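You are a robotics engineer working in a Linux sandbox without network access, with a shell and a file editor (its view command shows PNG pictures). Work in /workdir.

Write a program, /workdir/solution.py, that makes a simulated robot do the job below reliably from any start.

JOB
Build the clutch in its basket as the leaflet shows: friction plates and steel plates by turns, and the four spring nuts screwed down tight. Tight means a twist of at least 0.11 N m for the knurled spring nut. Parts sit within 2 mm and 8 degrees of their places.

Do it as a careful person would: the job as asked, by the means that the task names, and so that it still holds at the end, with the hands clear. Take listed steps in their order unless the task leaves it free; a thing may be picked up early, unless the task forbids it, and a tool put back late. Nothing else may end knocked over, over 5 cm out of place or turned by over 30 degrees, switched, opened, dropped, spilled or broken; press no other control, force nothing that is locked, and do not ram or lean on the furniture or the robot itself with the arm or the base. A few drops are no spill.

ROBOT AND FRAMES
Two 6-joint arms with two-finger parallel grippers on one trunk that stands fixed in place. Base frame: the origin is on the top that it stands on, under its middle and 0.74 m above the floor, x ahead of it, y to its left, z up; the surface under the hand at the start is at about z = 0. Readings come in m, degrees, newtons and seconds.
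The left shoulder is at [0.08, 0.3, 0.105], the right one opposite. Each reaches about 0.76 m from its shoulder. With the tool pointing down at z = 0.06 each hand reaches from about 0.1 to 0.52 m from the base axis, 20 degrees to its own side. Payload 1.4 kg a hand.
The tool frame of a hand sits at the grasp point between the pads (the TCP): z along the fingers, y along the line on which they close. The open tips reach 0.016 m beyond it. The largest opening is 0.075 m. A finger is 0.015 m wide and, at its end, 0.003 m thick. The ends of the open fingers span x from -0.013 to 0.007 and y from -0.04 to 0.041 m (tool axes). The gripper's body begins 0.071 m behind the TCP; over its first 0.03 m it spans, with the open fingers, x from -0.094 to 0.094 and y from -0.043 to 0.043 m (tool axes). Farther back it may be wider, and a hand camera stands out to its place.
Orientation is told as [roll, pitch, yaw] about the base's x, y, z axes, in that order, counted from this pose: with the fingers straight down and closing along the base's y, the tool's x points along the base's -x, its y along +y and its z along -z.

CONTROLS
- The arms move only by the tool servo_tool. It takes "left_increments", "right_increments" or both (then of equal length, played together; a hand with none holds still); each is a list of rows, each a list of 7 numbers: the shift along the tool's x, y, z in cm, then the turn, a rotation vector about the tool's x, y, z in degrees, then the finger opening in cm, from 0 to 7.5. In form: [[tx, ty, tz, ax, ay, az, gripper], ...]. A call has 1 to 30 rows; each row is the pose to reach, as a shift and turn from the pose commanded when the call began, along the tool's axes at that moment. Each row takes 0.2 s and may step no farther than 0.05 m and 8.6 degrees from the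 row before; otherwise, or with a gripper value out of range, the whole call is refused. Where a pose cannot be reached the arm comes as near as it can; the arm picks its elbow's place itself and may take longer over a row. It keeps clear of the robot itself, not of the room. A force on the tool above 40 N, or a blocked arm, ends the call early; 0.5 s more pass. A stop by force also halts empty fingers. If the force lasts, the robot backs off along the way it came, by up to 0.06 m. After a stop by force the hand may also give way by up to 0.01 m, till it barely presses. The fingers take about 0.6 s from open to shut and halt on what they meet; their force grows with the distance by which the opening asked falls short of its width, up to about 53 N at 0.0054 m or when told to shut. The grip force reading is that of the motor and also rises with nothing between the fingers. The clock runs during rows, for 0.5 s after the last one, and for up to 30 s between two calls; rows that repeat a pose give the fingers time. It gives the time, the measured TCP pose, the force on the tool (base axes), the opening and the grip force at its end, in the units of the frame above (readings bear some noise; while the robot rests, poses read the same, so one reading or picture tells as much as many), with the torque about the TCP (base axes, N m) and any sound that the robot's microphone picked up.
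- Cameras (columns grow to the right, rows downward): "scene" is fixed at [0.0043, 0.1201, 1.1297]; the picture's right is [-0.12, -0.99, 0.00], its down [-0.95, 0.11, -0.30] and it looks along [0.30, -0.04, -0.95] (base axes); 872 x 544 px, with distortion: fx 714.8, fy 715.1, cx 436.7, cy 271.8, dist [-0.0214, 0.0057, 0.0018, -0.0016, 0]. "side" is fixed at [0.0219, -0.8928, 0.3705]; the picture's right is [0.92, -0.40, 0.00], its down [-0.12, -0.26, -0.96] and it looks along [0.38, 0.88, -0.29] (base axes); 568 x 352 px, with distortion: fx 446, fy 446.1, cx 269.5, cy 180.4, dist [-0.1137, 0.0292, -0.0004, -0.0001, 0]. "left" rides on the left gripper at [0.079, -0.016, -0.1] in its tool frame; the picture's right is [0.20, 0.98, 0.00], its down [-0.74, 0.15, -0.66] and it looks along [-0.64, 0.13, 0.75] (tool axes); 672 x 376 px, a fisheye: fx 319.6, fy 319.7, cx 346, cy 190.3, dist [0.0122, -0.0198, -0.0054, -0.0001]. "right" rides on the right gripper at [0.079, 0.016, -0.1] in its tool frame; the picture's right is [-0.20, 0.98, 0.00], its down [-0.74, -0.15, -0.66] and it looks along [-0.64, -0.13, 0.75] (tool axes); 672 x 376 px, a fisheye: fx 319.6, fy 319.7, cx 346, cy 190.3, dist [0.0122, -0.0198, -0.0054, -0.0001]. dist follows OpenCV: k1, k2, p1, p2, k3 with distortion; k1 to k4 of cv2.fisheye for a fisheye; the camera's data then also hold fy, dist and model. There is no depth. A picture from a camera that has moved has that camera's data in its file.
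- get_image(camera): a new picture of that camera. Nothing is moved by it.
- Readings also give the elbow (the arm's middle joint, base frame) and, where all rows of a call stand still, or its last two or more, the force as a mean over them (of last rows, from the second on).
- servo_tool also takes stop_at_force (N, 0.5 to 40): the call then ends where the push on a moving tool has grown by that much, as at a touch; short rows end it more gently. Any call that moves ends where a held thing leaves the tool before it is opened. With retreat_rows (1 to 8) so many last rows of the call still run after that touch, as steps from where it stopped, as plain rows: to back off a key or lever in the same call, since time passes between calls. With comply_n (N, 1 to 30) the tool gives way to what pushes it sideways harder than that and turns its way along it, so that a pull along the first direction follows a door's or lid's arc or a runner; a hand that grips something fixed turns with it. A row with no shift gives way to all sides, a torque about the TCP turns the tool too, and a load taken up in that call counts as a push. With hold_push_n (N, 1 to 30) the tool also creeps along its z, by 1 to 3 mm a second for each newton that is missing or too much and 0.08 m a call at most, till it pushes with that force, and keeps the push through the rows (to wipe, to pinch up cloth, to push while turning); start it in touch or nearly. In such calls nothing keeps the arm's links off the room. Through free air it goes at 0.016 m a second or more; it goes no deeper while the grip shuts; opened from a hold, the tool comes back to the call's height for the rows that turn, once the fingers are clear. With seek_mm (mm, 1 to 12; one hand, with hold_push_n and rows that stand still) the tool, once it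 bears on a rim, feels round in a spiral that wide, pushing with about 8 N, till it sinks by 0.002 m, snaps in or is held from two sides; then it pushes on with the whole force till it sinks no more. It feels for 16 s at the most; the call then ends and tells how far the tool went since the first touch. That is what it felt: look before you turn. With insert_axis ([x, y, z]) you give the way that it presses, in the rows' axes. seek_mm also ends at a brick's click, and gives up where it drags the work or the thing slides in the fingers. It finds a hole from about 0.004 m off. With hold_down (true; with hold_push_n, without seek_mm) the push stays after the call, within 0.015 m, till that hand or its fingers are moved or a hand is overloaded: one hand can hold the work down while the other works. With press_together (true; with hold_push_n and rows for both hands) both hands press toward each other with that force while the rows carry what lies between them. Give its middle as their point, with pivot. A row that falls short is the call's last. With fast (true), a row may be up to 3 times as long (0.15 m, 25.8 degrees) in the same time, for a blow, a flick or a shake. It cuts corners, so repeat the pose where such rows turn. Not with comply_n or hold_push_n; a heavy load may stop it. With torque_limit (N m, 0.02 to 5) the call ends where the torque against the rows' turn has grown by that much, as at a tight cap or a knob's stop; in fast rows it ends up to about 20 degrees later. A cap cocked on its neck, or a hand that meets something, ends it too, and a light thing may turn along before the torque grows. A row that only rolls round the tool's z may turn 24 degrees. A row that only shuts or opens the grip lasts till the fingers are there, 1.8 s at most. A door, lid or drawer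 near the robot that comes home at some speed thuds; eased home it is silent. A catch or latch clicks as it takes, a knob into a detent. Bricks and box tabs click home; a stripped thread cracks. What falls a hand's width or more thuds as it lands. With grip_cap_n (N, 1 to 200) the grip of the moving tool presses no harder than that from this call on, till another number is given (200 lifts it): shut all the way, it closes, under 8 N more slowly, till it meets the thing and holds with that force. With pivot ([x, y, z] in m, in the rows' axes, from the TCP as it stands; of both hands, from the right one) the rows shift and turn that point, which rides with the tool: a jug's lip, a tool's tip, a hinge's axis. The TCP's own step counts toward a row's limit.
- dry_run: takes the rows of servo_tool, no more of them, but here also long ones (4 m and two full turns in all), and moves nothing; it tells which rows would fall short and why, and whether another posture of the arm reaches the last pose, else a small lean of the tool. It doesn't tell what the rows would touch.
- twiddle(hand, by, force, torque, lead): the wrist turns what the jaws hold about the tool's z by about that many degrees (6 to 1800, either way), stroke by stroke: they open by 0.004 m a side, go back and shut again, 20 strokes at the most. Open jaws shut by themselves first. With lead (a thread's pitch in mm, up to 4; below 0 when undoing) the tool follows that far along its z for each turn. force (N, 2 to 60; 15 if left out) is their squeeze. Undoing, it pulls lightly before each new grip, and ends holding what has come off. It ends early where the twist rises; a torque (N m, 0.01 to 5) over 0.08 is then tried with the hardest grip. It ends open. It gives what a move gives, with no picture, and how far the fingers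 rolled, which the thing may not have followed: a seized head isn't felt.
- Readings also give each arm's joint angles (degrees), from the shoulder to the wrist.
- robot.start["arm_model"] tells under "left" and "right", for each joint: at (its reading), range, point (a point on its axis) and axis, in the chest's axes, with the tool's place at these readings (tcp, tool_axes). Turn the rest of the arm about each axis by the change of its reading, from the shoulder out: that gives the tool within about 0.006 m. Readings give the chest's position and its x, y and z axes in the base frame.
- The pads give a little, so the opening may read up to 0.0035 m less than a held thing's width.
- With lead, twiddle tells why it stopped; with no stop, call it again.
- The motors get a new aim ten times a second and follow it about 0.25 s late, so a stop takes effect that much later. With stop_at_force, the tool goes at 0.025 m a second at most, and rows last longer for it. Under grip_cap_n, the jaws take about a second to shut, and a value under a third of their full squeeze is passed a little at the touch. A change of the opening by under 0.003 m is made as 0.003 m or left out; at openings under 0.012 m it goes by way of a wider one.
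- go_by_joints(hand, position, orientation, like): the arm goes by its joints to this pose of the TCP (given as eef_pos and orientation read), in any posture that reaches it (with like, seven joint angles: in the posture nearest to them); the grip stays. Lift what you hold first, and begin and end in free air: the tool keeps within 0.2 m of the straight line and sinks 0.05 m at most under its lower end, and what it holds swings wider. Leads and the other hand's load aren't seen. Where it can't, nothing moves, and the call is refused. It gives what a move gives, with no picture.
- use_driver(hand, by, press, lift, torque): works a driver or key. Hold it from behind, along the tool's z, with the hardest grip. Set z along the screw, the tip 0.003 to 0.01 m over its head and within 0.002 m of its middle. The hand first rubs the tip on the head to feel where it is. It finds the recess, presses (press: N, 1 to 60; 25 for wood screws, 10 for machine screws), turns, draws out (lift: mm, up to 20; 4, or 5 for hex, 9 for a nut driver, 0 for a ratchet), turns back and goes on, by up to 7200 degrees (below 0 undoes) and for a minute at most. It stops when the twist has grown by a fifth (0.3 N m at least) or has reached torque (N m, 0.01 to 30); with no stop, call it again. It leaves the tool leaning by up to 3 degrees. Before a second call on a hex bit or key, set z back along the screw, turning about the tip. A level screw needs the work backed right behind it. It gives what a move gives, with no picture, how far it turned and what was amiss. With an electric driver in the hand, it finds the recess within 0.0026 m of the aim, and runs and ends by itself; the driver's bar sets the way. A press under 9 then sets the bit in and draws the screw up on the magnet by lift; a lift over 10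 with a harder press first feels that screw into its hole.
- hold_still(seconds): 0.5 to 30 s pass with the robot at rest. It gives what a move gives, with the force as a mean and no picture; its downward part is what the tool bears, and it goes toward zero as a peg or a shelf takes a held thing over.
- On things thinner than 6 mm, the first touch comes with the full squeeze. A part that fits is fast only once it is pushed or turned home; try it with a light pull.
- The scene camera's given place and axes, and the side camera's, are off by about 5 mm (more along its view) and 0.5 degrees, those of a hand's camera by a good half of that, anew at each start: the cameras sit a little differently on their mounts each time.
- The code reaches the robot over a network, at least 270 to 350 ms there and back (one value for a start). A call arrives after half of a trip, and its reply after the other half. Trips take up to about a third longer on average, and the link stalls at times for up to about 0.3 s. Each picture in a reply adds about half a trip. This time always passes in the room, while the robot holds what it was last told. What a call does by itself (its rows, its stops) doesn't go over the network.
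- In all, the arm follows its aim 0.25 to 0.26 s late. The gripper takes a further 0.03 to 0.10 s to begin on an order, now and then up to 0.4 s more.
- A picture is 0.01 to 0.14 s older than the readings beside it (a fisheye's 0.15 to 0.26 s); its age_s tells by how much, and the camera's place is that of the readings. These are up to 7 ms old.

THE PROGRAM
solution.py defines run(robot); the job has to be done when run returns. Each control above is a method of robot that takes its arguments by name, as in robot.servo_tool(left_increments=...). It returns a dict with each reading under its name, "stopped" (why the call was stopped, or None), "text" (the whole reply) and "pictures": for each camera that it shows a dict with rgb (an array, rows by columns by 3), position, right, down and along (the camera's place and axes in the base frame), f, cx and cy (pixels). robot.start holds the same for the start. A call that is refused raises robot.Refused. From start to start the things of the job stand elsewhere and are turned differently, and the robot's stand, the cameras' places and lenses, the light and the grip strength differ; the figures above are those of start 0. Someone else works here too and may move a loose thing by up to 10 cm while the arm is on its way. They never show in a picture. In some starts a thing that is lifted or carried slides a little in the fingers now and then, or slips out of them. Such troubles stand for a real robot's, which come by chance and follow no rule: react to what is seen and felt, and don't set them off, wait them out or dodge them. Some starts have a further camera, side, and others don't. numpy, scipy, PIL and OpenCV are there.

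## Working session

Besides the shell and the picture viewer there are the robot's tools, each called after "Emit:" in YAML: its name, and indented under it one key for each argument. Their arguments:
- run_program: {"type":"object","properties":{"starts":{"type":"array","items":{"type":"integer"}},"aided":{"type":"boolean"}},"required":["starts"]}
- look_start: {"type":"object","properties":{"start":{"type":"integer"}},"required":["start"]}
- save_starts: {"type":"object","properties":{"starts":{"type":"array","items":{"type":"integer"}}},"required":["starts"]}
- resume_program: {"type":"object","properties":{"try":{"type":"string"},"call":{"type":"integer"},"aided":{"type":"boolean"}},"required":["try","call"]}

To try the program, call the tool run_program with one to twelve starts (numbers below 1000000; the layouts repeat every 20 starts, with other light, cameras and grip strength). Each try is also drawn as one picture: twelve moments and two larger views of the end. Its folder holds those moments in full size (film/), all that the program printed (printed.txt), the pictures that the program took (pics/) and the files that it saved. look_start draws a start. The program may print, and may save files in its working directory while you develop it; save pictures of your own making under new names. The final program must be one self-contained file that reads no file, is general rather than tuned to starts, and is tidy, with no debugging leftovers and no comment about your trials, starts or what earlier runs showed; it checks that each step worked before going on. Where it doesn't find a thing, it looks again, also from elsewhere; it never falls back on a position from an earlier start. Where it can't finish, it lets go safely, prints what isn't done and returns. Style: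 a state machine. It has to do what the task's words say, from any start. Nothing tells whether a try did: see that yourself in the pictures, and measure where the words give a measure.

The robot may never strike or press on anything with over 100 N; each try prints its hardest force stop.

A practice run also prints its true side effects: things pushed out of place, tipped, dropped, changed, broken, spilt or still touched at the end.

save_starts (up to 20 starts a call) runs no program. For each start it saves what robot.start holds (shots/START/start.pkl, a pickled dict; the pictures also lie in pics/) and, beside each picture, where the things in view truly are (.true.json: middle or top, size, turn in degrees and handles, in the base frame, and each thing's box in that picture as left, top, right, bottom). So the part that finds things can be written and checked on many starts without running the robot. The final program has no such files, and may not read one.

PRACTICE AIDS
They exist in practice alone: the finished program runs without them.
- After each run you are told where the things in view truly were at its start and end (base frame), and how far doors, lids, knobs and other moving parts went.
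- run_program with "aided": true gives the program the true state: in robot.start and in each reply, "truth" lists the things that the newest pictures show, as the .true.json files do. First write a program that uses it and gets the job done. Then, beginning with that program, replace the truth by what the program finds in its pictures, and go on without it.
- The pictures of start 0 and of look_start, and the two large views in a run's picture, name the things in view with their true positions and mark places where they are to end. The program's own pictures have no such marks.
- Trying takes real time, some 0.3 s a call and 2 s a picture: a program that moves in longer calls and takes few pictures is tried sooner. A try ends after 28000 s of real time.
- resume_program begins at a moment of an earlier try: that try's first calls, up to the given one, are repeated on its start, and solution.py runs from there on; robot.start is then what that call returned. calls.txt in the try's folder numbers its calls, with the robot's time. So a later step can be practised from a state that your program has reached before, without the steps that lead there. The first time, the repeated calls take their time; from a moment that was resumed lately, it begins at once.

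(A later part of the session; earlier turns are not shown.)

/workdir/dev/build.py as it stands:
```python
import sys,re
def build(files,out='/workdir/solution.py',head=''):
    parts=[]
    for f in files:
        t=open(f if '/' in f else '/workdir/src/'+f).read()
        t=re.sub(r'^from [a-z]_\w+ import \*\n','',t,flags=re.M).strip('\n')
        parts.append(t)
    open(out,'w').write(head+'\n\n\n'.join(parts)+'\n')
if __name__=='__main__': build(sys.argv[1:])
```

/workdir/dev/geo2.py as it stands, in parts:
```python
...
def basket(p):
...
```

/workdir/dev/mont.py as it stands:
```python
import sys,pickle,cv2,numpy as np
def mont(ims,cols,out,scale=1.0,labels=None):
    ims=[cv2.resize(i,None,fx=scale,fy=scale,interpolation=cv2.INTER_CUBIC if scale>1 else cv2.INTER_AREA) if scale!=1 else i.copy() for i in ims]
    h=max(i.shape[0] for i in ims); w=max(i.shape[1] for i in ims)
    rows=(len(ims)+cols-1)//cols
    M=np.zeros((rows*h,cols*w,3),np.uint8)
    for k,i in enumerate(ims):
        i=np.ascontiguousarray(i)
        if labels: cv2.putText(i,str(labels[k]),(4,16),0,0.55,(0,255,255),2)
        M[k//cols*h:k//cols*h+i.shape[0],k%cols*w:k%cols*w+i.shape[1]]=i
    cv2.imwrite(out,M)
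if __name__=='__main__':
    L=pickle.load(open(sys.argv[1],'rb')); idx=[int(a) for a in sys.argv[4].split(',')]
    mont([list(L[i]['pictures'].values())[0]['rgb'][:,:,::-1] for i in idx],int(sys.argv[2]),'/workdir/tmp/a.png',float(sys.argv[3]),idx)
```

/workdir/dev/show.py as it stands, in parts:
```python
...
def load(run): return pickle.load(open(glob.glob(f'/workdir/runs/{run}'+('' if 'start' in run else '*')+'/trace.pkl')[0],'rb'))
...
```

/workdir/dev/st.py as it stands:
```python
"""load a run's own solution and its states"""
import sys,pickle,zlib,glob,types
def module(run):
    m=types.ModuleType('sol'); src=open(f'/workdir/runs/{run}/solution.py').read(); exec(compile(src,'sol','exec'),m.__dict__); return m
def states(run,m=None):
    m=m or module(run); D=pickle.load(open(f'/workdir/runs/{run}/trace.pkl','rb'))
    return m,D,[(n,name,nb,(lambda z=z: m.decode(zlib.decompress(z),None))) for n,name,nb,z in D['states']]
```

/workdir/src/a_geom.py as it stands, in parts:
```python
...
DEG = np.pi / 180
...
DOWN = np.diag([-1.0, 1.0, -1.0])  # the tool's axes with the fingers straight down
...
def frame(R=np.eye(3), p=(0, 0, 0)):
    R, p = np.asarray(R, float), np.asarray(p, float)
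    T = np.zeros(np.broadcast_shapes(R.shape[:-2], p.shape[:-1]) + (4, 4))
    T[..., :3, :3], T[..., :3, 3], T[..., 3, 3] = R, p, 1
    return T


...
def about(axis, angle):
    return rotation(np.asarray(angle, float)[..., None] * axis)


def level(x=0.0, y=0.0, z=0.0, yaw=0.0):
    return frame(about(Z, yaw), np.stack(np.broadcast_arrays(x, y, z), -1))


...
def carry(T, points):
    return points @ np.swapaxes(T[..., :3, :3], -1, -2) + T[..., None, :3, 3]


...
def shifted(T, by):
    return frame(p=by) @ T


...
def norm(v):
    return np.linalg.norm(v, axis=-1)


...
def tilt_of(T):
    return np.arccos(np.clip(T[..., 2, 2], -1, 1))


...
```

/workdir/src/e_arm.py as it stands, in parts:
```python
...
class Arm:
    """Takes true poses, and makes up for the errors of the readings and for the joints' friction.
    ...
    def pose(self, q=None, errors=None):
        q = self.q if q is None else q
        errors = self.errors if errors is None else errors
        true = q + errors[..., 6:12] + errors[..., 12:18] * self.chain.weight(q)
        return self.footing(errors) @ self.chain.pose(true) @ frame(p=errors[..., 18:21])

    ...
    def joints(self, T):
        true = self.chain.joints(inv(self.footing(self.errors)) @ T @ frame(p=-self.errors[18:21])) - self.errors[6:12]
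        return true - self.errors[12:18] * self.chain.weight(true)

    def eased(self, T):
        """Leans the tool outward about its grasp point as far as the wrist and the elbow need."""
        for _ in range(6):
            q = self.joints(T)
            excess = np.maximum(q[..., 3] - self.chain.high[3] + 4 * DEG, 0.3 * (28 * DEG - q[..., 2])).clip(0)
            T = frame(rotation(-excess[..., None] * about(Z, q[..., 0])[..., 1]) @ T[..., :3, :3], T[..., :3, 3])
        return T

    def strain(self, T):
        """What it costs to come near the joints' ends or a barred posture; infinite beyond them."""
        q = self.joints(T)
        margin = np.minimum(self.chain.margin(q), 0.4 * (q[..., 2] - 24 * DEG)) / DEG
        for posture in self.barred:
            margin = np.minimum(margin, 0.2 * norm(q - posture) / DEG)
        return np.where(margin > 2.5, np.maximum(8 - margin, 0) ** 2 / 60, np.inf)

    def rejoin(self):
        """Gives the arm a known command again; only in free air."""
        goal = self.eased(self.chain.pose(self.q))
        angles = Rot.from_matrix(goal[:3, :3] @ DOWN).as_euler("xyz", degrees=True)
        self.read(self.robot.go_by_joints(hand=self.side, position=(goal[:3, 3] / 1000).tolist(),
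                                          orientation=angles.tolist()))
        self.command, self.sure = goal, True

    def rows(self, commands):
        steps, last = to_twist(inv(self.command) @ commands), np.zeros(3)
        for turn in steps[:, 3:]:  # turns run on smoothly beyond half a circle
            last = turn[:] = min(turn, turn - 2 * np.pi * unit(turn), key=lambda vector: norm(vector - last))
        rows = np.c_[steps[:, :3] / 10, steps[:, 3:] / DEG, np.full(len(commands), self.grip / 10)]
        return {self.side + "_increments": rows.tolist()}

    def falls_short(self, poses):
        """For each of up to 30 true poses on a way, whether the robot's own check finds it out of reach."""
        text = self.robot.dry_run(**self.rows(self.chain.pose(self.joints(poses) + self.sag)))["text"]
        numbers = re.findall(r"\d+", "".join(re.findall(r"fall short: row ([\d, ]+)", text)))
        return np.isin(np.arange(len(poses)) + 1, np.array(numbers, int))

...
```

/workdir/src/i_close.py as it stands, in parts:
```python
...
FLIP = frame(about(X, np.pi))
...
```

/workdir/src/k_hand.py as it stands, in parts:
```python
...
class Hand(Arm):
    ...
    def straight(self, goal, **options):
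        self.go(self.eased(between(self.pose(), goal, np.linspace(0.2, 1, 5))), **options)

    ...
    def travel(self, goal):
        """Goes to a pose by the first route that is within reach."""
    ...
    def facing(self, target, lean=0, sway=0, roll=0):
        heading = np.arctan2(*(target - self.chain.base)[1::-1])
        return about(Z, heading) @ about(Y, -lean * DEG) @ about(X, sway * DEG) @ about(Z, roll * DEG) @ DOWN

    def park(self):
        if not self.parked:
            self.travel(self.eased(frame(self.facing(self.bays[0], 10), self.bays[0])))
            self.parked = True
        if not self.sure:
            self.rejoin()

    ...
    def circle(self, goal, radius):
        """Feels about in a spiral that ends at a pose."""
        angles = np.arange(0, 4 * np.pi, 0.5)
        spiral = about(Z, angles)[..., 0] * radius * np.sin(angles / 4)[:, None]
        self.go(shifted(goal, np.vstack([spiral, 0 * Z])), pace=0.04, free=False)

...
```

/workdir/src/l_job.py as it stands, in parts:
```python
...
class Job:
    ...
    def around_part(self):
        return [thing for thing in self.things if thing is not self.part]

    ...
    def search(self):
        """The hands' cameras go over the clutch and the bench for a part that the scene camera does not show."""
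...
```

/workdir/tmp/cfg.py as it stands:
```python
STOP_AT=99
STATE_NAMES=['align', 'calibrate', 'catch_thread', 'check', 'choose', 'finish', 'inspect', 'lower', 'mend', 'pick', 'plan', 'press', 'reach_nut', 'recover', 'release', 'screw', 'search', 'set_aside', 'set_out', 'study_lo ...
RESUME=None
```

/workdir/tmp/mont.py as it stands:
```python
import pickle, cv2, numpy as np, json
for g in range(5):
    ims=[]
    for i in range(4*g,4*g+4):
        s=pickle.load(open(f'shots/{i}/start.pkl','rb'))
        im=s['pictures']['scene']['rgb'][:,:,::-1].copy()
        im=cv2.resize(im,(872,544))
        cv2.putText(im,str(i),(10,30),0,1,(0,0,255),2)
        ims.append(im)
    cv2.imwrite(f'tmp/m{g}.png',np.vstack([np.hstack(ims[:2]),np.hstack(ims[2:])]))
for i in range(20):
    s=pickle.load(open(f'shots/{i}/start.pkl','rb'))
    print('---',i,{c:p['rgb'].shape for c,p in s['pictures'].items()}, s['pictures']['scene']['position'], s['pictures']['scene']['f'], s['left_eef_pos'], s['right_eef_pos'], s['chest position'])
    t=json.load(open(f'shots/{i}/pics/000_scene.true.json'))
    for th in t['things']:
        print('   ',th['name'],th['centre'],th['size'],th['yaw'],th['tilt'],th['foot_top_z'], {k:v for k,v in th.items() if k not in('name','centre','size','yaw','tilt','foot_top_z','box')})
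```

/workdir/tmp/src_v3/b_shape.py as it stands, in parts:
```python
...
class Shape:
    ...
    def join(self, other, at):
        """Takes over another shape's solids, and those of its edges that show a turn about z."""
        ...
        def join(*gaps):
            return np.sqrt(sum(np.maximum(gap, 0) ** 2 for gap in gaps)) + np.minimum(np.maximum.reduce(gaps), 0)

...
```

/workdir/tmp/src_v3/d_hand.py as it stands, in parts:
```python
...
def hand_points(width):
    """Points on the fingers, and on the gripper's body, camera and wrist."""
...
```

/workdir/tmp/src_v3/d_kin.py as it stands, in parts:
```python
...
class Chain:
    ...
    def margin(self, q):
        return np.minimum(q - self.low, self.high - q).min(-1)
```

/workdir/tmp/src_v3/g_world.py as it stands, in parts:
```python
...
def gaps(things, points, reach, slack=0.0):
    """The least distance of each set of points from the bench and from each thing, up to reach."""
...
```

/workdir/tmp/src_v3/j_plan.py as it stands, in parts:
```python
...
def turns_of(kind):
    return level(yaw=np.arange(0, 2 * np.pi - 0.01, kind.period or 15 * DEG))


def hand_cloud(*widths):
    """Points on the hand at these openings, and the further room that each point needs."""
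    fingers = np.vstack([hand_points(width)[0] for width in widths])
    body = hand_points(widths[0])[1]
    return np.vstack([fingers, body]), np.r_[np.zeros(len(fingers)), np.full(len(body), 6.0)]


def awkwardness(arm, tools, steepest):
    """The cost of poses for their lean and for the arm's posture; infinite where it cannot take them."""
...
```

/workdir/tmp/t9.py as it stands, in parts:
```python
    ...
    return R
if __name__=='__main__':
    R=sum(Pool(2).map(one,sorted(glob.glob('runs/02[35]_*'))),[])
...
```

```bash
cd /workdir; cat > tmp/m1.py <<'E'
import sys,glob,json,pickle; sys.path[:0]=['/workdir/dev','/workdir/src']
from l_job import *
import st
np.set_printoptions(suppress=True,linewidth=220,precision=0)
seen={}
for run in sorted(glob.glob('runs/02[1-7]*')):
    run=run[5:]; s=int(run.split('start')[1])%20
    try: m,D,S=st.states(run)
    except Exception as e: continue
    c=[x for x in S if x[1]=='choose' and x[2]==1]
    if not c: continue
    a=c[0][3]()
    seen[s]=(run,a.clutch.basket.at,[(t.kind.name,t.at) for t in a.things if t.kind in m.SMALL],[(t.kind.name,t.at) for t in a.things if t.kind in (m.HUB,m.PRESSURE)])
for s in sorted(seen):
    run,b,L,H=seen[s]; print(s,run,'basket',b[:2],' '.join('%s(%d,%d)'%(n[:3],p[0],p[1]) for n,p in L+H))
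pickle.dump(seen,open('tmp/layouts.pkl','wb'))
E
python3 tmp/m1.py
```

```text
0 021_start0 basket [319.2  60.8] spr(398,210) spr(327,209) spr(212,59) spr(236,222) spa(571,331) nut(150,-128) nut(397,-81) nut(293,-100) nut(352,-82) bea(502,-23) pin(331,-49) hub(473,68) pre(445,-396)
1 023_start21 basket [307.3 -29.7] spr(365,71) spr(319,72) spr(283,115) spr(186,43) spa(102,31) nut(323,-210) nut(277,-209) nut(220,-157) nut(361,-192) bea(416,-211) pin(218,-211) hub(466,17) pre(435,-427)
2 023_start22 basket [254.5  73.7] spr(373,195) spr(141,145) spr(314,197) spr(267,197) spa(580,369) nut(403,-98) nut(351,-86) nut(298,-35) nut(94,-36) bea(479,-25) pin(460,147) hub(460,64) pre(470,-375)
3 027_start43 basket [328.7 -38.4] spr(135,170) spr(330,77) spr(362,89) spr(280,83) spa(646,218) nut(227,-177) nut(390,-182) nut(351,-161) nut(308,-138) bea(129,-199) pin(200,-114) hub(472,-51) pre(416,-399)
4 023_start24 basket [311.8  65.3] spr(364,207) spr(204,72) spr(163,161) spr(325,170) nut(101,-43) nut(201,-91) nut(310,-85) nut(357,-83) bea(557,-328) pin(518,-195) hub(466,90) pre(412,-293)
5 023_start25 basket [296.8  59.5] spr(352,180) spr(312,164) spr(273,198) spa(190,95) nut(339,-131) nut(296,-112) nut(241,-46) nut(182,-34) bea(104,0) pin(524,-196) hub(455,60) pre(375,-410)
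6 023_start26 basket [298.  116.7] spr(355,247) spr(309,236) spr(381,298) spr(121,173) spa(451,278) nut(278,-47) nut(133,-11) nut(407,-24) nut(320,18) bea(468,34) pin(171,91) hub(450,145) pre(464,-240)
7 023_start27 basket [293.3  -0.8] spr(378,146) spr(346,188) spr(315,162) spr(117,95) spa(484,197) nut(369,-144) nut(322,-149) nut(268,-130) nut(181,-92) bea(416,-141) pin(223,-180) hub(463,-18) pre(415,-404)
8 027_start48 basket [308.7  61.8] spr(429,196) spr(361,209) spr(314,208) spr(160,146) spa(479,134) nut(320,-106) nut(358,-93) nut(286,-48) nut(195,-29) bea(561,-199) pin(508,-114) hub(470,48) pre(413,-405)
9 027_start49 basket [284.7  56.5] spr(270,150) spr(192,247) spr(357,193) spr(174,107) spa(433,141) nut(338,-127) nut(281,-96) nut(167,-21) nut(358,-50) bea(387,-368) pin(486,-20) hub(461,59) pre(467,-353)
10 027_start50 basket [271.4  67.8] spr(329,240) spr(299,247) spr(163,251) spr(254,253) spa(445,164) nut(365,-91) nut(279,-77) nut(324,-77) nut(159,-86) bea(549,-237) pin(442,-264) hub(455,54) pre(424,-364)
11 027_start31 basket [257.6   8.9] spr(101,176) spr(111,96) spr(262,189) spr(308,190) spa(129,33) nut(187,-130) nut(331,-151) nut(115,-202) nut(285,-148) bea(387,-156) pin(435,-461) hub(410,3) pre(422,-355)
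12 023_start32 basket [310.1   6. ] spr(286,176) spr(349,130) spr(378,184) spr(153,58) spa(474,160) nut(325,-156) nut(275,-172) nut(384,-180) nut(169,-160) bea(168,-42) pin(498,-213) hub(462,34) pre(442,-455)
13 027_start53 basket [324.9   7.8] spr(177,134) spr(334,155) spr(212,48) spr(169,-125) spa(479,116) nut(290,-84) nut(152,-63) nut(248,-122) nut(365,-121) bea(381,152) pin(495,-82) hub(470,3) pre(391,-361)
14 027_start34 basket [268.8  14.1] spr(345,128) spr(270,129) spr(302,153) spr(111,100) spa(405,100) nut(270,-135) nut(322,-150) nut(56,-87) nut(211,-89) bea(436,-110) pin(394,-79) hub(423,10) pre(417,-362)
15 027_start35 basket [282.1  59. ] spr(70,164) spr(403,192) spa(630,360) nut(374,-75) nut(283,-76) nut(176,-161) nut(322,-94) bea(541,-282) pin(279,200) hub(458,100) pre(427,-268)
16 027_start36 basket [267.7  67.2] spr(386,188) spr(348,178) spr(163,172) spr(60,97) spa(140,237) nut(227,-43) nut(189,-107) nut(348,-116) nut(303,-118) bea(603,-235) pin(463,-103) hub(465,75) pre(378,-373)
17 027_start37 basket [294.8  60.9] spr(340,229) spr(294,234) spr(230,191) spr(45,94) spa(593,345) nut(272,-77) nut(363,-76) nut(177,65) nut(324,-41) bea(457,-23) pin(229,-79) hub(448,75) pre(388,-323)
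18 027_start38 basket [295.8  50.6] spr(390,238) spr(318,235) spr(147,149) spr(170,47) spa(570,351) nut(405,-90) nut(299,-59) nut(347,-62) nut(151,-25) bea(113,-121) pin(213,-81) hub(456,55) pre(484,-353)
19 027_start39 basket [250.1  58.1] spr(214,205) spr(311,159) spr(273,197) spr(87,113) spa(542,357) nut(324,-42) nut(276,-90) nut(253,-41) nut(130,-54) bea(188,-76) pin(333,-321) hub(409,59) pre(420,-282)
```

```bash
cd /workdir; cat > tmp/p1.py <<'E'
import sys; sys.path[:0]=['/workdir/dev']
import st, numpy as np
run,idx=sys.argv[1],int(sys.argv[2])
m,D,S=st.states(run); globals().update({k:v for k,v in m.__dict__.items() if k not in('run','D','S')})
P=[s for s in S if s[1]=='plan']
if len(sys.argv)>3: P=[s for s in P if s[0]>=int(sys.argv[3])]
job=P[idx][3](); part=job.part; print(P[idx][:3],part.kind.name,part.at,tilt_of(part.pose)/DEG)
things=job.around_part(); picks=part.pose@turns_of(part.kind); picks=np.concatenate([picks,picks@FLIP])
tools,widths,own=map(np.array,zip(*job.grips[part.kind]))
T=(picks@tools[:,None]).reshape(-1,4,4); W=np.repeat(widths,len(picks))
lean=np.arccos(np.clip(-T[:,2,2],-1,1))/DEG; T,W,lean=T[lean<60],W[lean<60],lean[lean<60]
for arm in job.hands:
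    arm.barred=[]
    st_=np.isfinite(arm.strain(T)); aw=np.isfinite(awkwardness(arm,T,50))
    print(arm.side,len(T),'strain ok',st_.sum(),'awk ok',aw.sum())
    for name,ok in (('strain',st_),('awk',aw)):
      if ok.any():
        for w in np.unique(W):
            k=np.flatnonzero(ok&(W==w))
            if not len(k): continue
            pts,slack=hand_cloud(w+6,w); Pn=carry(T[k],pts)+1.5*Z
            R={t.kind.name+str(i):gaps([t],Pn,6,slack)[1:].min(0,initial=6) for i,t in enumerate(things)}; R['bench']=gaps([],Pn,6,slack)[0]
            R={n:r for n,r in R.items() if r.min()<1.8}; room=np.min(list(R.values()),0)
            print('  ',name,w,'free',(room>1.8).sum(),'best room',np.sort(room)[::-1][:5],{n:int((r<1.8).sum()) for n,r in R.items()})
            for j in np.argsort(-room)[:4]: print('      lean %.0f q'%lean[k[j]],arm.joints(T[k[j]])/DEG,{n:round(r[j],1) for n,r in R.items()})
print([ (t.kind.name,t.at) for t in things if norm((t.at-part.at)[:2])<260])
E
python3 tmp/p1.py 027_start43 0; python3 tmp/p1.py 027_start36 0; grep -n "no way" runs/027_start50/trace.txt | head -2;  grep -n "no way" -B3 runs/027_start34/trace.txt | cut -c1-160; grep -n "no way" -B3 runs/027_start48/trace.txt | cut -c1-160
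```

```text
(98, 'plan', 1) spacer [651.6 214.8   4. ] 0.0
left 21816 strain ok 1405 awk ok 370
   strain 32.00000000000001 free 0 best room [ 0.8  0.4  0.2 -0.1 -0.1] {'leaflet1': 956, 'tray22': 350, 'fittings23': 47, 'bench': 1380}
      lean 40 q [ -1.4 -30.3  31.1  60.8 -27.7 -38.7] {'leaflet1': np.float64(0.8), 'tray22': np.float64(6.0), 'fittings23': np.float64(6.0), 'bench': np.float64(1.5)}
      lean 40 q [ -1.5 -30.1  30.9  60.7 -27.7 -38.7] {'leaflet1': np.float64(0.4), 'tray22': np.float64(6.0), 'fittings23': np.float64(6.0), 'bench': np.float64(0.7)}
      lean 40 q [ -1.3 -30.7  32.2  60.2 -27.8 -38.8] {'leaflet1': np.float64(2.0), 'tray22': np.float64(6.0), 'fittings23': np.float64(6.0), 'bench': np.float64(0.2)}
      lean 40 q [ -7.9 -40.1  51.3  41.5   3.5   3.7] {'leaflet1': np.float64(-0.1), 'tray22': np.float64(6.0), 'fittings23': np.float64(6.0), 'bench': np.float64(0.2)}
   awk 32.00000000000001 free 0 best room [ 0.8  0.4  0.2 -0.1 -0.1] {'leaflet1': 367, 'bench': 345}
      lean 40 q [ -1.4 -30.3  31.1  60.8 -27.7 -38.7] {'leaflet1': np.float64(0.8), 'bench': np.float64(1.5)}
      lean 40 q [ -1.5 -30.1  30.9  60.7 -27.7 -38.7] {'leaflet1': np.float64(0.4), 'bench': np.float64(0.7)}
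      lean 40 q [ -1.3 -30.7  32.2  60.2 -27.8 -38.8] {'leaflet1': np.float64(2.0), 'bench': np.float64(0.2)}
      lean 40 q [ -7.9 -40.1  51.3  41.5   3.5   3.7] {'leaflet1': np.float64(-0.1), 'bench': np.float64(0.2)}
right 21816 strain ok 0 awk ok 0
[('friction plate', array([421.3, 181.1,  17. ])), ('friction plate', array([435.7, 323.8,  17. ]))]
(106, 'plan', 1) spacer [139.6 237.8   4. ] 0.0
left 21816 strain ok 14274 awk ok 0
   strain 32.00000000000001 free 117 best room [5.7 5.3 5.3 5.3 5. ] {'stand0': 11077, 'basket2': 1039, 'friction plate6': 805, 'spring13': 98, 'spring14': 2285, 'spring15': 187, 'tray22': 1923, 'fittings23': 1469, 'bench': 12380}
      lean 10 q [ -64.9 -111.9  135.6   76.4    6.5  -47.2] {'stand0': np.float64(6.0), 'basket2': np.float64(6.0), 'friction plate6': np.float64(6.0), 'spring13': np.float64(6.0), 'spring14': np.float64(6.0), 'spring15': np.float64(6.0), 'tray22': np.float64(6.0), 'fittings23': np.float64(6.0), 'bench': np.float64(5.7)}
      lean 20 q [   1.3 -101.1  133.1   77.   -12.6   34.6] {'stand0': np.float64(6.0), 'basket2': np.float64(6.0), 'friction plate6': np.float64(6.0), 'spring13': np.float64(6.0), 'spring14': np.float64(6.0), 'spring15': np.float64(6.0), 'tray22': np.float64(6.0), 'fittings23': np.float64(6.0), 'bench': np.float64(5.3)}
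      lean 10 q [ -65.4 -111.4  135.4   76.2    6.4  -46.6] {'stand0': np.float64(6.0), 'basket2': np.float64(6.0), 'friction plate6': np.float64(6.0), 'spring13': np.float64(6.0), 'spring14': np.float64(6.0), 'spring15': np.float64(6.0), 'tray22': np.float64(6.0), 'fittings23': np.float64(6.0), 'bench': np.float64(5.3)}
      lean 10 q [  -5.6 -111.8  135.9   76.3   -7.4   42.8] {'stand0': np.float64(5.7), 'basket2': np.float64(6.0), 'friction plate6': np.float64(6.0), 'spring13': np.float64(6.0), 'spring14': np.float64(6.0), 'spring15': np.float64(6.0), 'tray22': np.float64(6.0), 'fittings23': np.float64(6.0), 'bench': np.float64(5.3)}
right 21816 strain ok 2877 awk ok 1465
   strain 32.00000000000001 free 2 best room [2.3 2.  1.5 1.3 1.2] {'stand0': 1490, 'basket2': 1162, 'spring14': 795, 'spring15': 314, 'tray22': 474, 'fittings23': 232, 'bench': 2736}
      lean 40 q [ 80.1 -51.8  69.8  30.7  13.8  17.8] {'stand0': np.float64(2.7), 'basket2': np.float64(2.3), 'spring14': np.float64(6.0), 'spring15': np.float64(6.0), 'tray22': np.float64(6.0), 'fittings23': np.float64(6.0), 'bench': np.float64(2.7)}
      lean 40 q [ 80.1 -51.6  69.6  30.7  13.7  17.8] {'stand0': np.float64(2.1), 'basket2': np.float64(2.5), 'spring14': np.float64(6.0), 'spring15': np.float64(6.0), 'tray22': np.float64(6.0), 'fittings23': np.float64(6.0), 'bench': np.float64(2.0)}
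      lean 40 q [ 80.  -52.1  70.4  30.3  13.8  17.9] {'stand0': np.float64(4.1), 'basket2': np.float64(1.8), 'spring14': np.float64(6.0), 'spring15': np.float64(6.0), 'tray22': np.float64(6.0), 'fittings23': np.float64(6.0), 'bench': np.float64(1.5)}
      lean 40 q [ 80.1 -51.6  69.1  31.2  13.7  17.8] {'stand0': np.float64(1.3), 'basket2': np.float64(2.8), 'spring14': np.float64(6.0), 'spring15': np.float64(6.0), 'tray22': np.float64(6.0), 'fittings23': np.float64(6.0), 'bench': np.float64(4.0)}
   awk 32.00000000000001 free 2 best room [2.3 2.  1.5 1.3 1.2] {'stand0': 1084, 'basket2': 496, 'spring14': 208, 'spring15': 138, 'tray22': 105, 'fittings23': 108, 'bench': 1324}
      lean 40 q [ 80.1 -51.8  69.8  30.7  13.8  17.8] {'stand0': np.float64(2.7), 'basket2': np.float64(2.3), 'spring14': np.float64(6.0), 'spring15': np.float64(6.0), 'tray22': np.float64(6.0), 'fittings23': np.float64(6.0), 'bench': np.float64(2.7)}
      lean 40 q [ 80.1 -51.6  69.6  30.7  13.7  17.8] {'stand0': np.float64(2.1), 'basket2': np.float64(2.5), 'spring14': np.float64(6.0), 'spring15': np.float64(6.0), 'tray22': np.float64(6.0), 'fittings23': np.float64(6.0), 'bench': np.float64(2.0)}
      lean 40 q [ 80.  -52.1  70.4  30.3  13.8  17.9] {'stand0': np.float64(4.1), 'basket2': np.float64(1.8), 'spring14': np.float64(6.0), 'spring15': np.float64(6.0), 'tray22': np.float64(6.0), 'fittings23': np.float64(6.0), 'bench': np.float64(1.5)}
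      lean 40 q [ 80.1 -51.6  69.1  31.2  13.7  17.8] {'stand0': np.float64(1.3), 'basket2': np.float64(2.8), 'spring14': np.float64(6.0), 'spring15': np.float64(6.0), 'tray22': np.float64(6.0), 'fittings23': np.float64(6.0), 'bench': np.float64(4.0)}
[('basket', array([267.7,  67.2,   0. ])), ('friction plate', array([291.9, 287.9,  16.9])), ('friction plate', array([295.9, 431.3,  17. ])), ('spring', array([386.4, 188.3,  14. ])), ('spring', array([349. , 178.6,  14. ])), ('spring', array([163.7, 172.5,  14. ])), ('spring', array([60.6, 97.9, 14. ])), ('tray', array([365.7, 357.8,   0. ])), ('fittings', array([365.7, 357.8,   0. ]))]
504:  TROUBLE no way to grasp the spring
512:  TROUBLE no way to grasp the spring
856-    [1341 dry] left hand would fall short: row 13, 14, 15, 16, 17 (row 13: the arm would meet the robot's body; short by 0.028 m and 6.
857-    [1342 dry] left hand would fall short: row 13, 14, 15, 16, 17 (row 13: the arm would meet the robot's body; short by 0.016 m and 3.
858-    [1343 dry] left hand would fall short: row 13, 15, 16 (row 13: the arm would meet the robot's body; short by 0.006 m and 1.0 degree
859:  TROUBLE no way to grasp the nut
--
874-    [1365 dry] left hand would fall short: row 13, 14, 15, 16, 17 (row 13: the arm would meet the robot's body; short by 0.01 m and 1.0
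875-    [1366 dry] left hand would fall short: row 13, 14, 15, 16, 17 (row 13: the arm would meet the robot's body; short by 0.016 m and 3.
876-    [1367 dry] left hand would fall short: row 13, 14, 15, 16, 17 (row 13: the arm would meet the robot's body; short by 0.021 m and 4.
877:  TROUBLE no way to grasp the nut
533-    v144 nut 0.00 at [195.8 -29.9  14. ] tilt 0
534-    v144 nut 0.41 at [195.2 -31.8  -5.5] tilt 4
535-838 t1588 plan 
536:  TROUBLE no way to grasp the nut
--
748-    v195 nut 0.00 at [195.8 -29.9  14. ] tilt 0
749-    v195 nut 0.41 at [195.3 -32.3  -4.1] tilt 5
750-1158 t2386 plan 
751:  TROUBLE no way to grasp the nut
```

```bash
cd /workdir; cat dev/mk.py; cat > tmp/e.py <<'E'
def experiment(job):
    rng=np.random.default_rng(0); L,R=job.hands; out=[]
    for h in job.hands:
        h.rejoin(); h.straight(shifted(h.pose(),50*Z),rest=0)
    L.park(); R.travel(R.eased(frame(R.facing(np.array([300,-200,150.]),10),[300,-200,150.])))
    while len(out)<2400:
        zone=len(out)%3
        if zone==0: a,r=rng.uniform(-60,110)*DEG,rng.uniform(60,200); p=np.r_[R.chain.base[:2]+r*np.array([np.cos(a),np.sin(a)]),0]
        elif zone==1: p=np.array([rng.uniform(20,150),rng.uniform(-150,130),0])
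        else: p=np.array([rng.uniform(30,230),rng.uniform(110,330),0])
        p[2]=rng.choice([15,15,50,120])
        T=level(*p,rng.uniform(0,2*np.pi))@frame(about(Y,rng.uniform(-45,45)*DEG)@DOWN)
        q=R.joints(T)
        if R.chain.margin(q)<2*DEG or q[2]<12*DEG: continue
        way=R.chain.pose(np.vstack([np.linspace(R.q,q,12)[1:],q]))
        text=job.robot.dry_run(**R.rows(way))['text']
        out.append((q,text))
    pickle.dump(dict(out=out,lq=L.q),open('dry.pkl','wb'))
    print(out[0][1]); print(out[1][1]); print(out[2][1])
E
python3 dev/mk.py exp=tmp/e.py
```

```text
"""mk.py [stop=N] [resume=RUN:call] [exp=file] | final"""
import sys,glob,os,re,pickle,base64; sys.path.insert(0,'/workdir/dev')
from build import build
files=sorted(os.path.basename(f) for f in glob.glob('/workdir/src/?_*.py'))
o=dict(a.split('=') for a in sys.argv[1:] if '=' in a)
head=open('/workdir/src/head.txt').read() if os.path.exists('/workdir/src/head.txt') else ''
if 'final' in sys.argv: build(files,head=head); sys.exit()
src=''.join(open('/workdir/src/'+f).read() for f in files if f>='l')
names=sorted(set(re.findall(r'(?:return|else|state =|state=|or) self\.(\w+)\b(?![(.\[])',src))&set(re.findall(r'def (\w+)\(self\):',src))-set(re.findall(r'@property\n\s+def (\w+)',src)))
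res=None
if 'resume' in o:
    run,call=o['resume'].split(':'); S=pickle.load(open(glob.glob(f'/workdir/runs/{run}*/trace.pkl')[0],'rb'))['states']
    s=next(s for s in S if s[0]==int(call) and s[1]==o.get('state',s[1])); res=(s[0],o.get('goto',s[1]),base64.b64encode(s[3]).decode()); print('resume at',s[:3])
open('/workdir/tmp/cfg.py','w').write(f"STOP_AT={o.get('stop',99)}\nSTATE_NAMES={names}\nRESUME={res!r}\n"+(open(o['exp']).read() if 'exp' in o else ''))
build(files+['/workdir/tmp/cfg.py','/workdir/dev/trace.py']); print(names)
['align', 'calibrate', 'catch_thread', 'check', 'choose', 'finish', 'inspect', 'lower', 'mend', 'pick', 'plan', 'press', 'reach_nut', 'recover', 'release', 'screw', 'search', 'set_aside', 'set_out', 'study_load', 'survey']
```

Emit:
run_program:
  starts: [16]

```text
start 16: the program ran to its end; ended at 781 s after 2408 calls; force stops 0; side effects: none; picture: runs/028_start16/film.png
truly, at the start (base frame, m): clutch basket middle [0.265, 0.075, 0.035], turned -93.0 degrees; hub spacer middle [0.133, 0.243, 0.004], turned -18.0 degrees; clutch hub middle [0.463, 0.088, 0.032], turned -90.0 degrees; friction plate middle [0.283, 0.44, 0.019], turned -90.0 degrees; steel plate middle [0.262, -0.211, 0.018], turned -86.0 degrees; friction plate middle [0.283, 0.296, 0.019], turned -90.0 degrees; steel plate middle [0.271, -0.355, 0.018], turned -86.0 degrees; friction plate middle [0.427, 0.44, 0.019], turned -90.0 degrees; steel plate middle [0.406, -0.202, 0.018], turned -86.0 degrees; friction plate middle [0.427, 0.296, 0.019], turned -90.0 degrees; red pressure plate middle [0.388, -0.367, 0.028], turned -143.0 degrees; lifter bearing middle [0.612, -0.221, 0.006], turned -106.0 degrees; lifter pin middle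 [0.46, -0.09, 0.022], turned -33.0 degrees; clutch spring middle [0.057, 0.1, 0.011], turned -20.0 degrees; clutch spring middle [0.158, 0.177, 0.011], turned 81.0 degrees; clutch spring middle [0.341, 0.188, 0.02], turned 17.0 degrees
truly, at the end (base frame, m): clutch basket middle [0.265, 0.075, 0.035], turned -93.0 degrees; hub spacer middle [0.133, 0.243, 0.004], turned -18.0 degrees; clutch hub middle [0.463, 0.088, 0.032], turned -90.0 degrees; friction plate middle [0.283, 0.44, 0.019], turned -90.0 degrees; steel plate middle [0.262, -0.211, 0.018], turned -86.0 degrees; friction plate middle [0.283, 0.296, 0.019], turned -90.0 degrees; steel plate middle [0.271, -0.355, 0.018], turned -86.0 degrees; friction plate middle [0.427, 0.44, 0.019], turned -90.0 degrees; steel plate middle [0.406, -0.202, 0.018], turned -86.0 degrees; friction plate middle [0.427, 0.296, 0.019], turned -90.0 degrees; red pressure plate middle [0.388, -0.367, 0.028], turned -143.0 degrees; lifter bearing middle [0.612, -0.221, 0.006], turned -106.0 degrees; lifter pin middle [0.46, -0.09, 0.022], turned -33.0 degrees; clutch spring middle [0.057, 0.1, 0.011], turned -20.0 degrees; clutch spring middle [0.158, 0.177, 0.011], turned 81.0 degrees; clutch spring middle [0.341, 0.188, 0.02], turned 17.0 degrees
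every row is in reach
every row is in reach
right hand would fall short: row 10, 11, 12 (row 10: the arm would meet the robot's body; short by 0.036 m and 4.0 degrees; no clear posture reaches the last pose from here)
t 15 cpu 11
```

```bash
cd /workdir; cat > tmp/d1.py <<'E'
import sys,pickle,re,collections; sys.path[:0]=['/workdir/dev','/workdir/src']
from l_job import *
np.set_printoptions(suppress=True,linewidth=220,precision=1)
class R: start=pickle.load(open('/workdir/shots/16/start.pkl','rb'))
arm=Arm(R,'right'); ch=arm.chain; larm=Arm(R,'left')
D=pickle.load(open('/workdir/runs/028_start16/dry.pkl','rb')); Q=np.array([q for q,_ in D['out']]); TX=[t for _,t in D['out']]
def last(t):
    m=re.search(r'fall short: row ([\d, ]+)',t); return bool(m) and 12 in list(map(int,re.findall(r'\d+',m.group(1))))
bad=np.array([last(t) for t in TX]); why=np.array([(re.search(r'\(row \d+: ([^;]+)',t) or [0,'ok'])[1] for t in TX]); zone=np.arange(len(Q))%3
if __name__=='__main__':
    print(collections.Counter(zip(zone.tolist(),bad.tolist(),why.tolist())))
    print(collections.Counter(re.sub(r'[\d.]+','',t.split(';',2)[-1]) for t,b in zip(TX,bad) if b))
    print(ch.base,ch.shoulder,ch.links,ch.hand,ch.low/DEG,ch.high/DEG,D['lq']/DEG)
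E
python3 tmp/d1.py
```

```text
Counter({(2, False, 'ok'): 467, (1, False, 'ok'): 436, (0, True, "the arm would meet the robot's body"): 436, (0, False, 'ok'): 362, (1, True, "the arm would meet the robot's body"): 361, (2, True, "the arm would meet the robot's body"): 264, (2, True, 'the arm would meet the other arm'): 68, (1, False, "the arm would meet the robot's body"): 3, (0, False, "the arm would meet the robot's body"): 2, (2, False, "the arm would meet the robot's body"): 1})
Counter({' no clear posture reaches the last pose from here)': 622, ' no clear posture reaches the last pose from here; it does with the tool turned by [, , ] degrees about the base axes)': 136, ' no clear posture reaches the last pose from here; it does with the tool turned by [-, , ] degrees about the base axes)': 118, ' no clear posture reaches the last pose from here; it does with the tool turned by [-, , -] degrees about the base axes)': 78, ' no clear posture reaches the last pose from here; it does with the tool turned by [, , -] degrees about the base axes)': 49, ' no clear posture reaches the last pose from here; it does with the tool turned by [-, -, -] degrees about the base axes)': 38, ' another posture of the arm reaches the last pose)': 29, ' no clear posture reaches the last pose from here; it does with the tool turned by [, -, ] degrees about the base axes)': 21, ' no clear posture reaches the last pose from here; it does with the tool turned by [-, -, ] degrees about the base axes)': 20, ' no clear posture reaches the last pose from here; it does with the tool turned by [, -, -] degrees about the base axes)': 18})
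[  60.2 -300.   105.2] 20.000999975001257 [264.  252.2  74. ] [ 44.    0.  166.3] [-148.  -178.   -11.8  -74.2  -88.  -118. ] [173.   28.  161.2 101.8  88.  118. ] [ 99.2 -95.1  84.5  90.7   0.5   0.1]
```

```bash
cd /workdir; cat > tmp/d2.py <<'E'
from d1 import *
from scipy.optimize import minimize
T,J,A=ch.pose(Q,axes=True)
P={'elbow':J[:,2],'fore1':J[:,2]*.6+J[:,3]*.4,'fore2':J[:,2]*.3+J[:,3]*.7,'pitch':J[:,3],'swing':J[:,4],'upper':(J[:,1]+J[:,2])/2}
for n,p in dict(tcp=[0,0,0],fing=[-20,0,-40],body=[-44,0,-100],bodyf=[-85,0,-90],bodyb=[0,0,-90],cam=[80,0,-100],roll=[-44,0,-150],sideL=[-44,45,-85],sideR=[-44,-45,-85]).items(): P[n]=carry(T,np.array([p],float))[:,0]
names=list(P); X_=np.stack([P[n] for n in names],1)
def segd(X_,a,b):
    d=b-a; t=np.clip(((X_-a)*d).sum(-1)/(d*d).sum(-1),0,1); return norm(X_-a-t[...,None]*d)
for z in range(3):
    k=zone==z; print('zone',z,'bad',bad[k].mean())
    obs={'own':segd(X_,np.array([60,-300,0.]),np.array([60,-300,105.])),'ownupper':segd(X_,J[:,None,1],J[:,None,2]),'pole':segd(X_,np.array([0,0,0.]),np.array([0,0,900.])),'other':segd(X_,np.array([60,300,0.]),np.array([60,300,105.]))}
    for o,d in obs.items():
        print('  ',o,' '.join('%s %.0f'%(n,np.sort(d[k&~bad,i])[1]) for i,n in enumerate(names)))
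lim={o:np.sort(d[~bad],0)[1] for o,d in obs.items()}
M={o:d-lim[o] for o,d in obs.items()}; allm=np.min([m.min(1,initial=999,where=lim[o]>30) for o,m in M.items()],0)
for z in range(3): print(z,'bad caught',(allm[(zone==z)&bad]<0).mean(),'good lost',(allm[(zone==z)&~bad]<0).mean(), np.percentile(allm[(zone==z)&bad],[50,75,90,97]))
E
cd tmp; python3 d2.py
```

```text
zone 0 bad 0.545
   own elbow 247 fore1 185 fore2 157 pitch 164 swing 120 upper 115 tcp 76 fing 106 body 117 bodyf 111 bodyb 103 cam 64 roll 115 sideL 77 sideR 89
   ownupper elbow 0 fore1 55 fore2 97 pitch 138 swing 101 upper 0 tcp 65 fing 92 body 101 bodyf 103 bodyb 86 cam 45 roll 96 sideL 70 sideR 77
   pole elbow 191 fore1 162 fore2 115 pitch 58 swing 75 upper 238 tcp 125 fing 119 body 99 bodyf 66 bodyb 121 cam 87 roll 81 sideL 83 sideR 92
   other elbow 522 fore1 432 fore2 369 pitch 318 swing 344 upper 536 tcp 404 fing 398 body 371 bodyf 340 bodyb 398 cam 372 roll 351 sideL 361 sideR 350
zone 1 bad 0.45125
   own elbow 252 fore1 196 fore2 178 pitch 190 swing 161 upper 121 tcp 157 fing 154 body 149 bodyf 141 bodyb 134 cam 90 roll 159 sideL 138 sideR 114
   ownupper elbow 0 fore1 65 fore2 113 pitch 162 swing 143 upper 0 tcp 141 fing 136 body 131 bodyf 121 bodyb 115 cam 75 roll 140 sideL 122 sideR 96
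   pole elbow 100 fore1 27 fore2 31 pitch 40 swing 34 upper 191 tcp 48 fing 56 body 54 bodyf 21 bodyb 63 cam 24 roll 39 sideL 50 sideR 45
   other elbow 413 fore1 325 fore2 253 pitch 182 swing 172 upper 486 tcp 172 fing 169 body 167 bodyf 142 bodyb 171 cam 147 roll 173 sideL 126 sideR 127
zone 2 bad 0.415
   own elbow 270 fore1 279 fore2 308 pitch 351 swing 372 upper 138 tcp 411 fing 406 body 384 bodyf 374 bodyb 377 cam 309 roll 374 sideL 349 sideR 349
   ownupper elbow 0 fore1 99 fore2 174 pitch 248 swing 251 upper 0 tcp 285 fing 275 body 267 bodyf 261 bodyb 232 cam 161 roll 253 sideL 234 sideR 239
   pole elbow 83 fore1 25 fore2 23 pitch 66 swing 78 upper 182 tcp 120 fing 116 body 100 bodyf 83 bodyb 103 cam 43 roll 80 sideL 58 sideR 97
   other elbow 365 fore1 284 fore2 234 pitch 191 swing 143 upper 467 tcp 80 fing 109 body 121 bodyf 89 bodyb 122 cam 75 roll 136 sideL 87 sideR 102
0 bad caught 0.7545871559633027 good lost 0.024725274725274724 [-18.3  -0.2  11.7  18.9]
1 bad caught 0.554016620498615 good lost 0.01366742596810934 [-2.3  9.8 16.6 23.2]
2 bad caught 0.641566265060241 good lost 0.019230769230769232 [-10.    6.4  21.8  26.7]
```

```bash
cd /workdir; cat > tmp/d3.py <<'E'
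from d1 import *
from mont import mont
T,J,A=ch.pose(Q,axes=True)
f,b=hand_points(75.)
box=np.array([[x,y,z] for x in np.linspace(-90,5,6) for y in np.linspace(-43,43,5) for z in (-72,-100)]+[[x,y,z] for x in (-70,-44,-18) for y in (-26,0,26) for z in (-125,-150,-175)]+[[x,y,-100] for x in (30,55,80,95) for y in (-20,0,20)])
hand=carry(T,np.vstack([f,box]))
t=np.linspace(0,1,16)[:,None]
links=np.concatenate([J[:,None,k]*(1-t)+J[:,None,k+1]*t for k in (2,3)],1)
ims=[];lab=[]
for z0,z1 in ((0,40),(40,80),(80,120),(120,160),(160,200),(200,260),(260,330),(330,500)):
    im=np.full((420,900,3),255,np.uint8)
    px=lambda p:(int(450-p[1]),int(300-p[0]))
    for sel,col,col2 in ((bad,(0,0,255),(255,0,255)),(~bad,(0,200,0),(255,160,0))):
        for pts,c in ((hand,col),(links,col2)):
            p=pts[sel].reshape(-1,3); p=p[(p[:,2]>z0)&(p[:,2]<z1)]
            for q in p: cv2.circle(im,px(q),2,c,-1)
    for c in ((60,300),(60,-300),(0,0)): cv2.circle(im,px(c),50,(0,0,0),1)
    ims.append(im); lab.append('%d-%d'%(z0,z1))
mont(ims,2,'/workdir/tmp/a.png',labels=lab)
E
cd tmp; python3 d3.py
```

```text
(no output)
```

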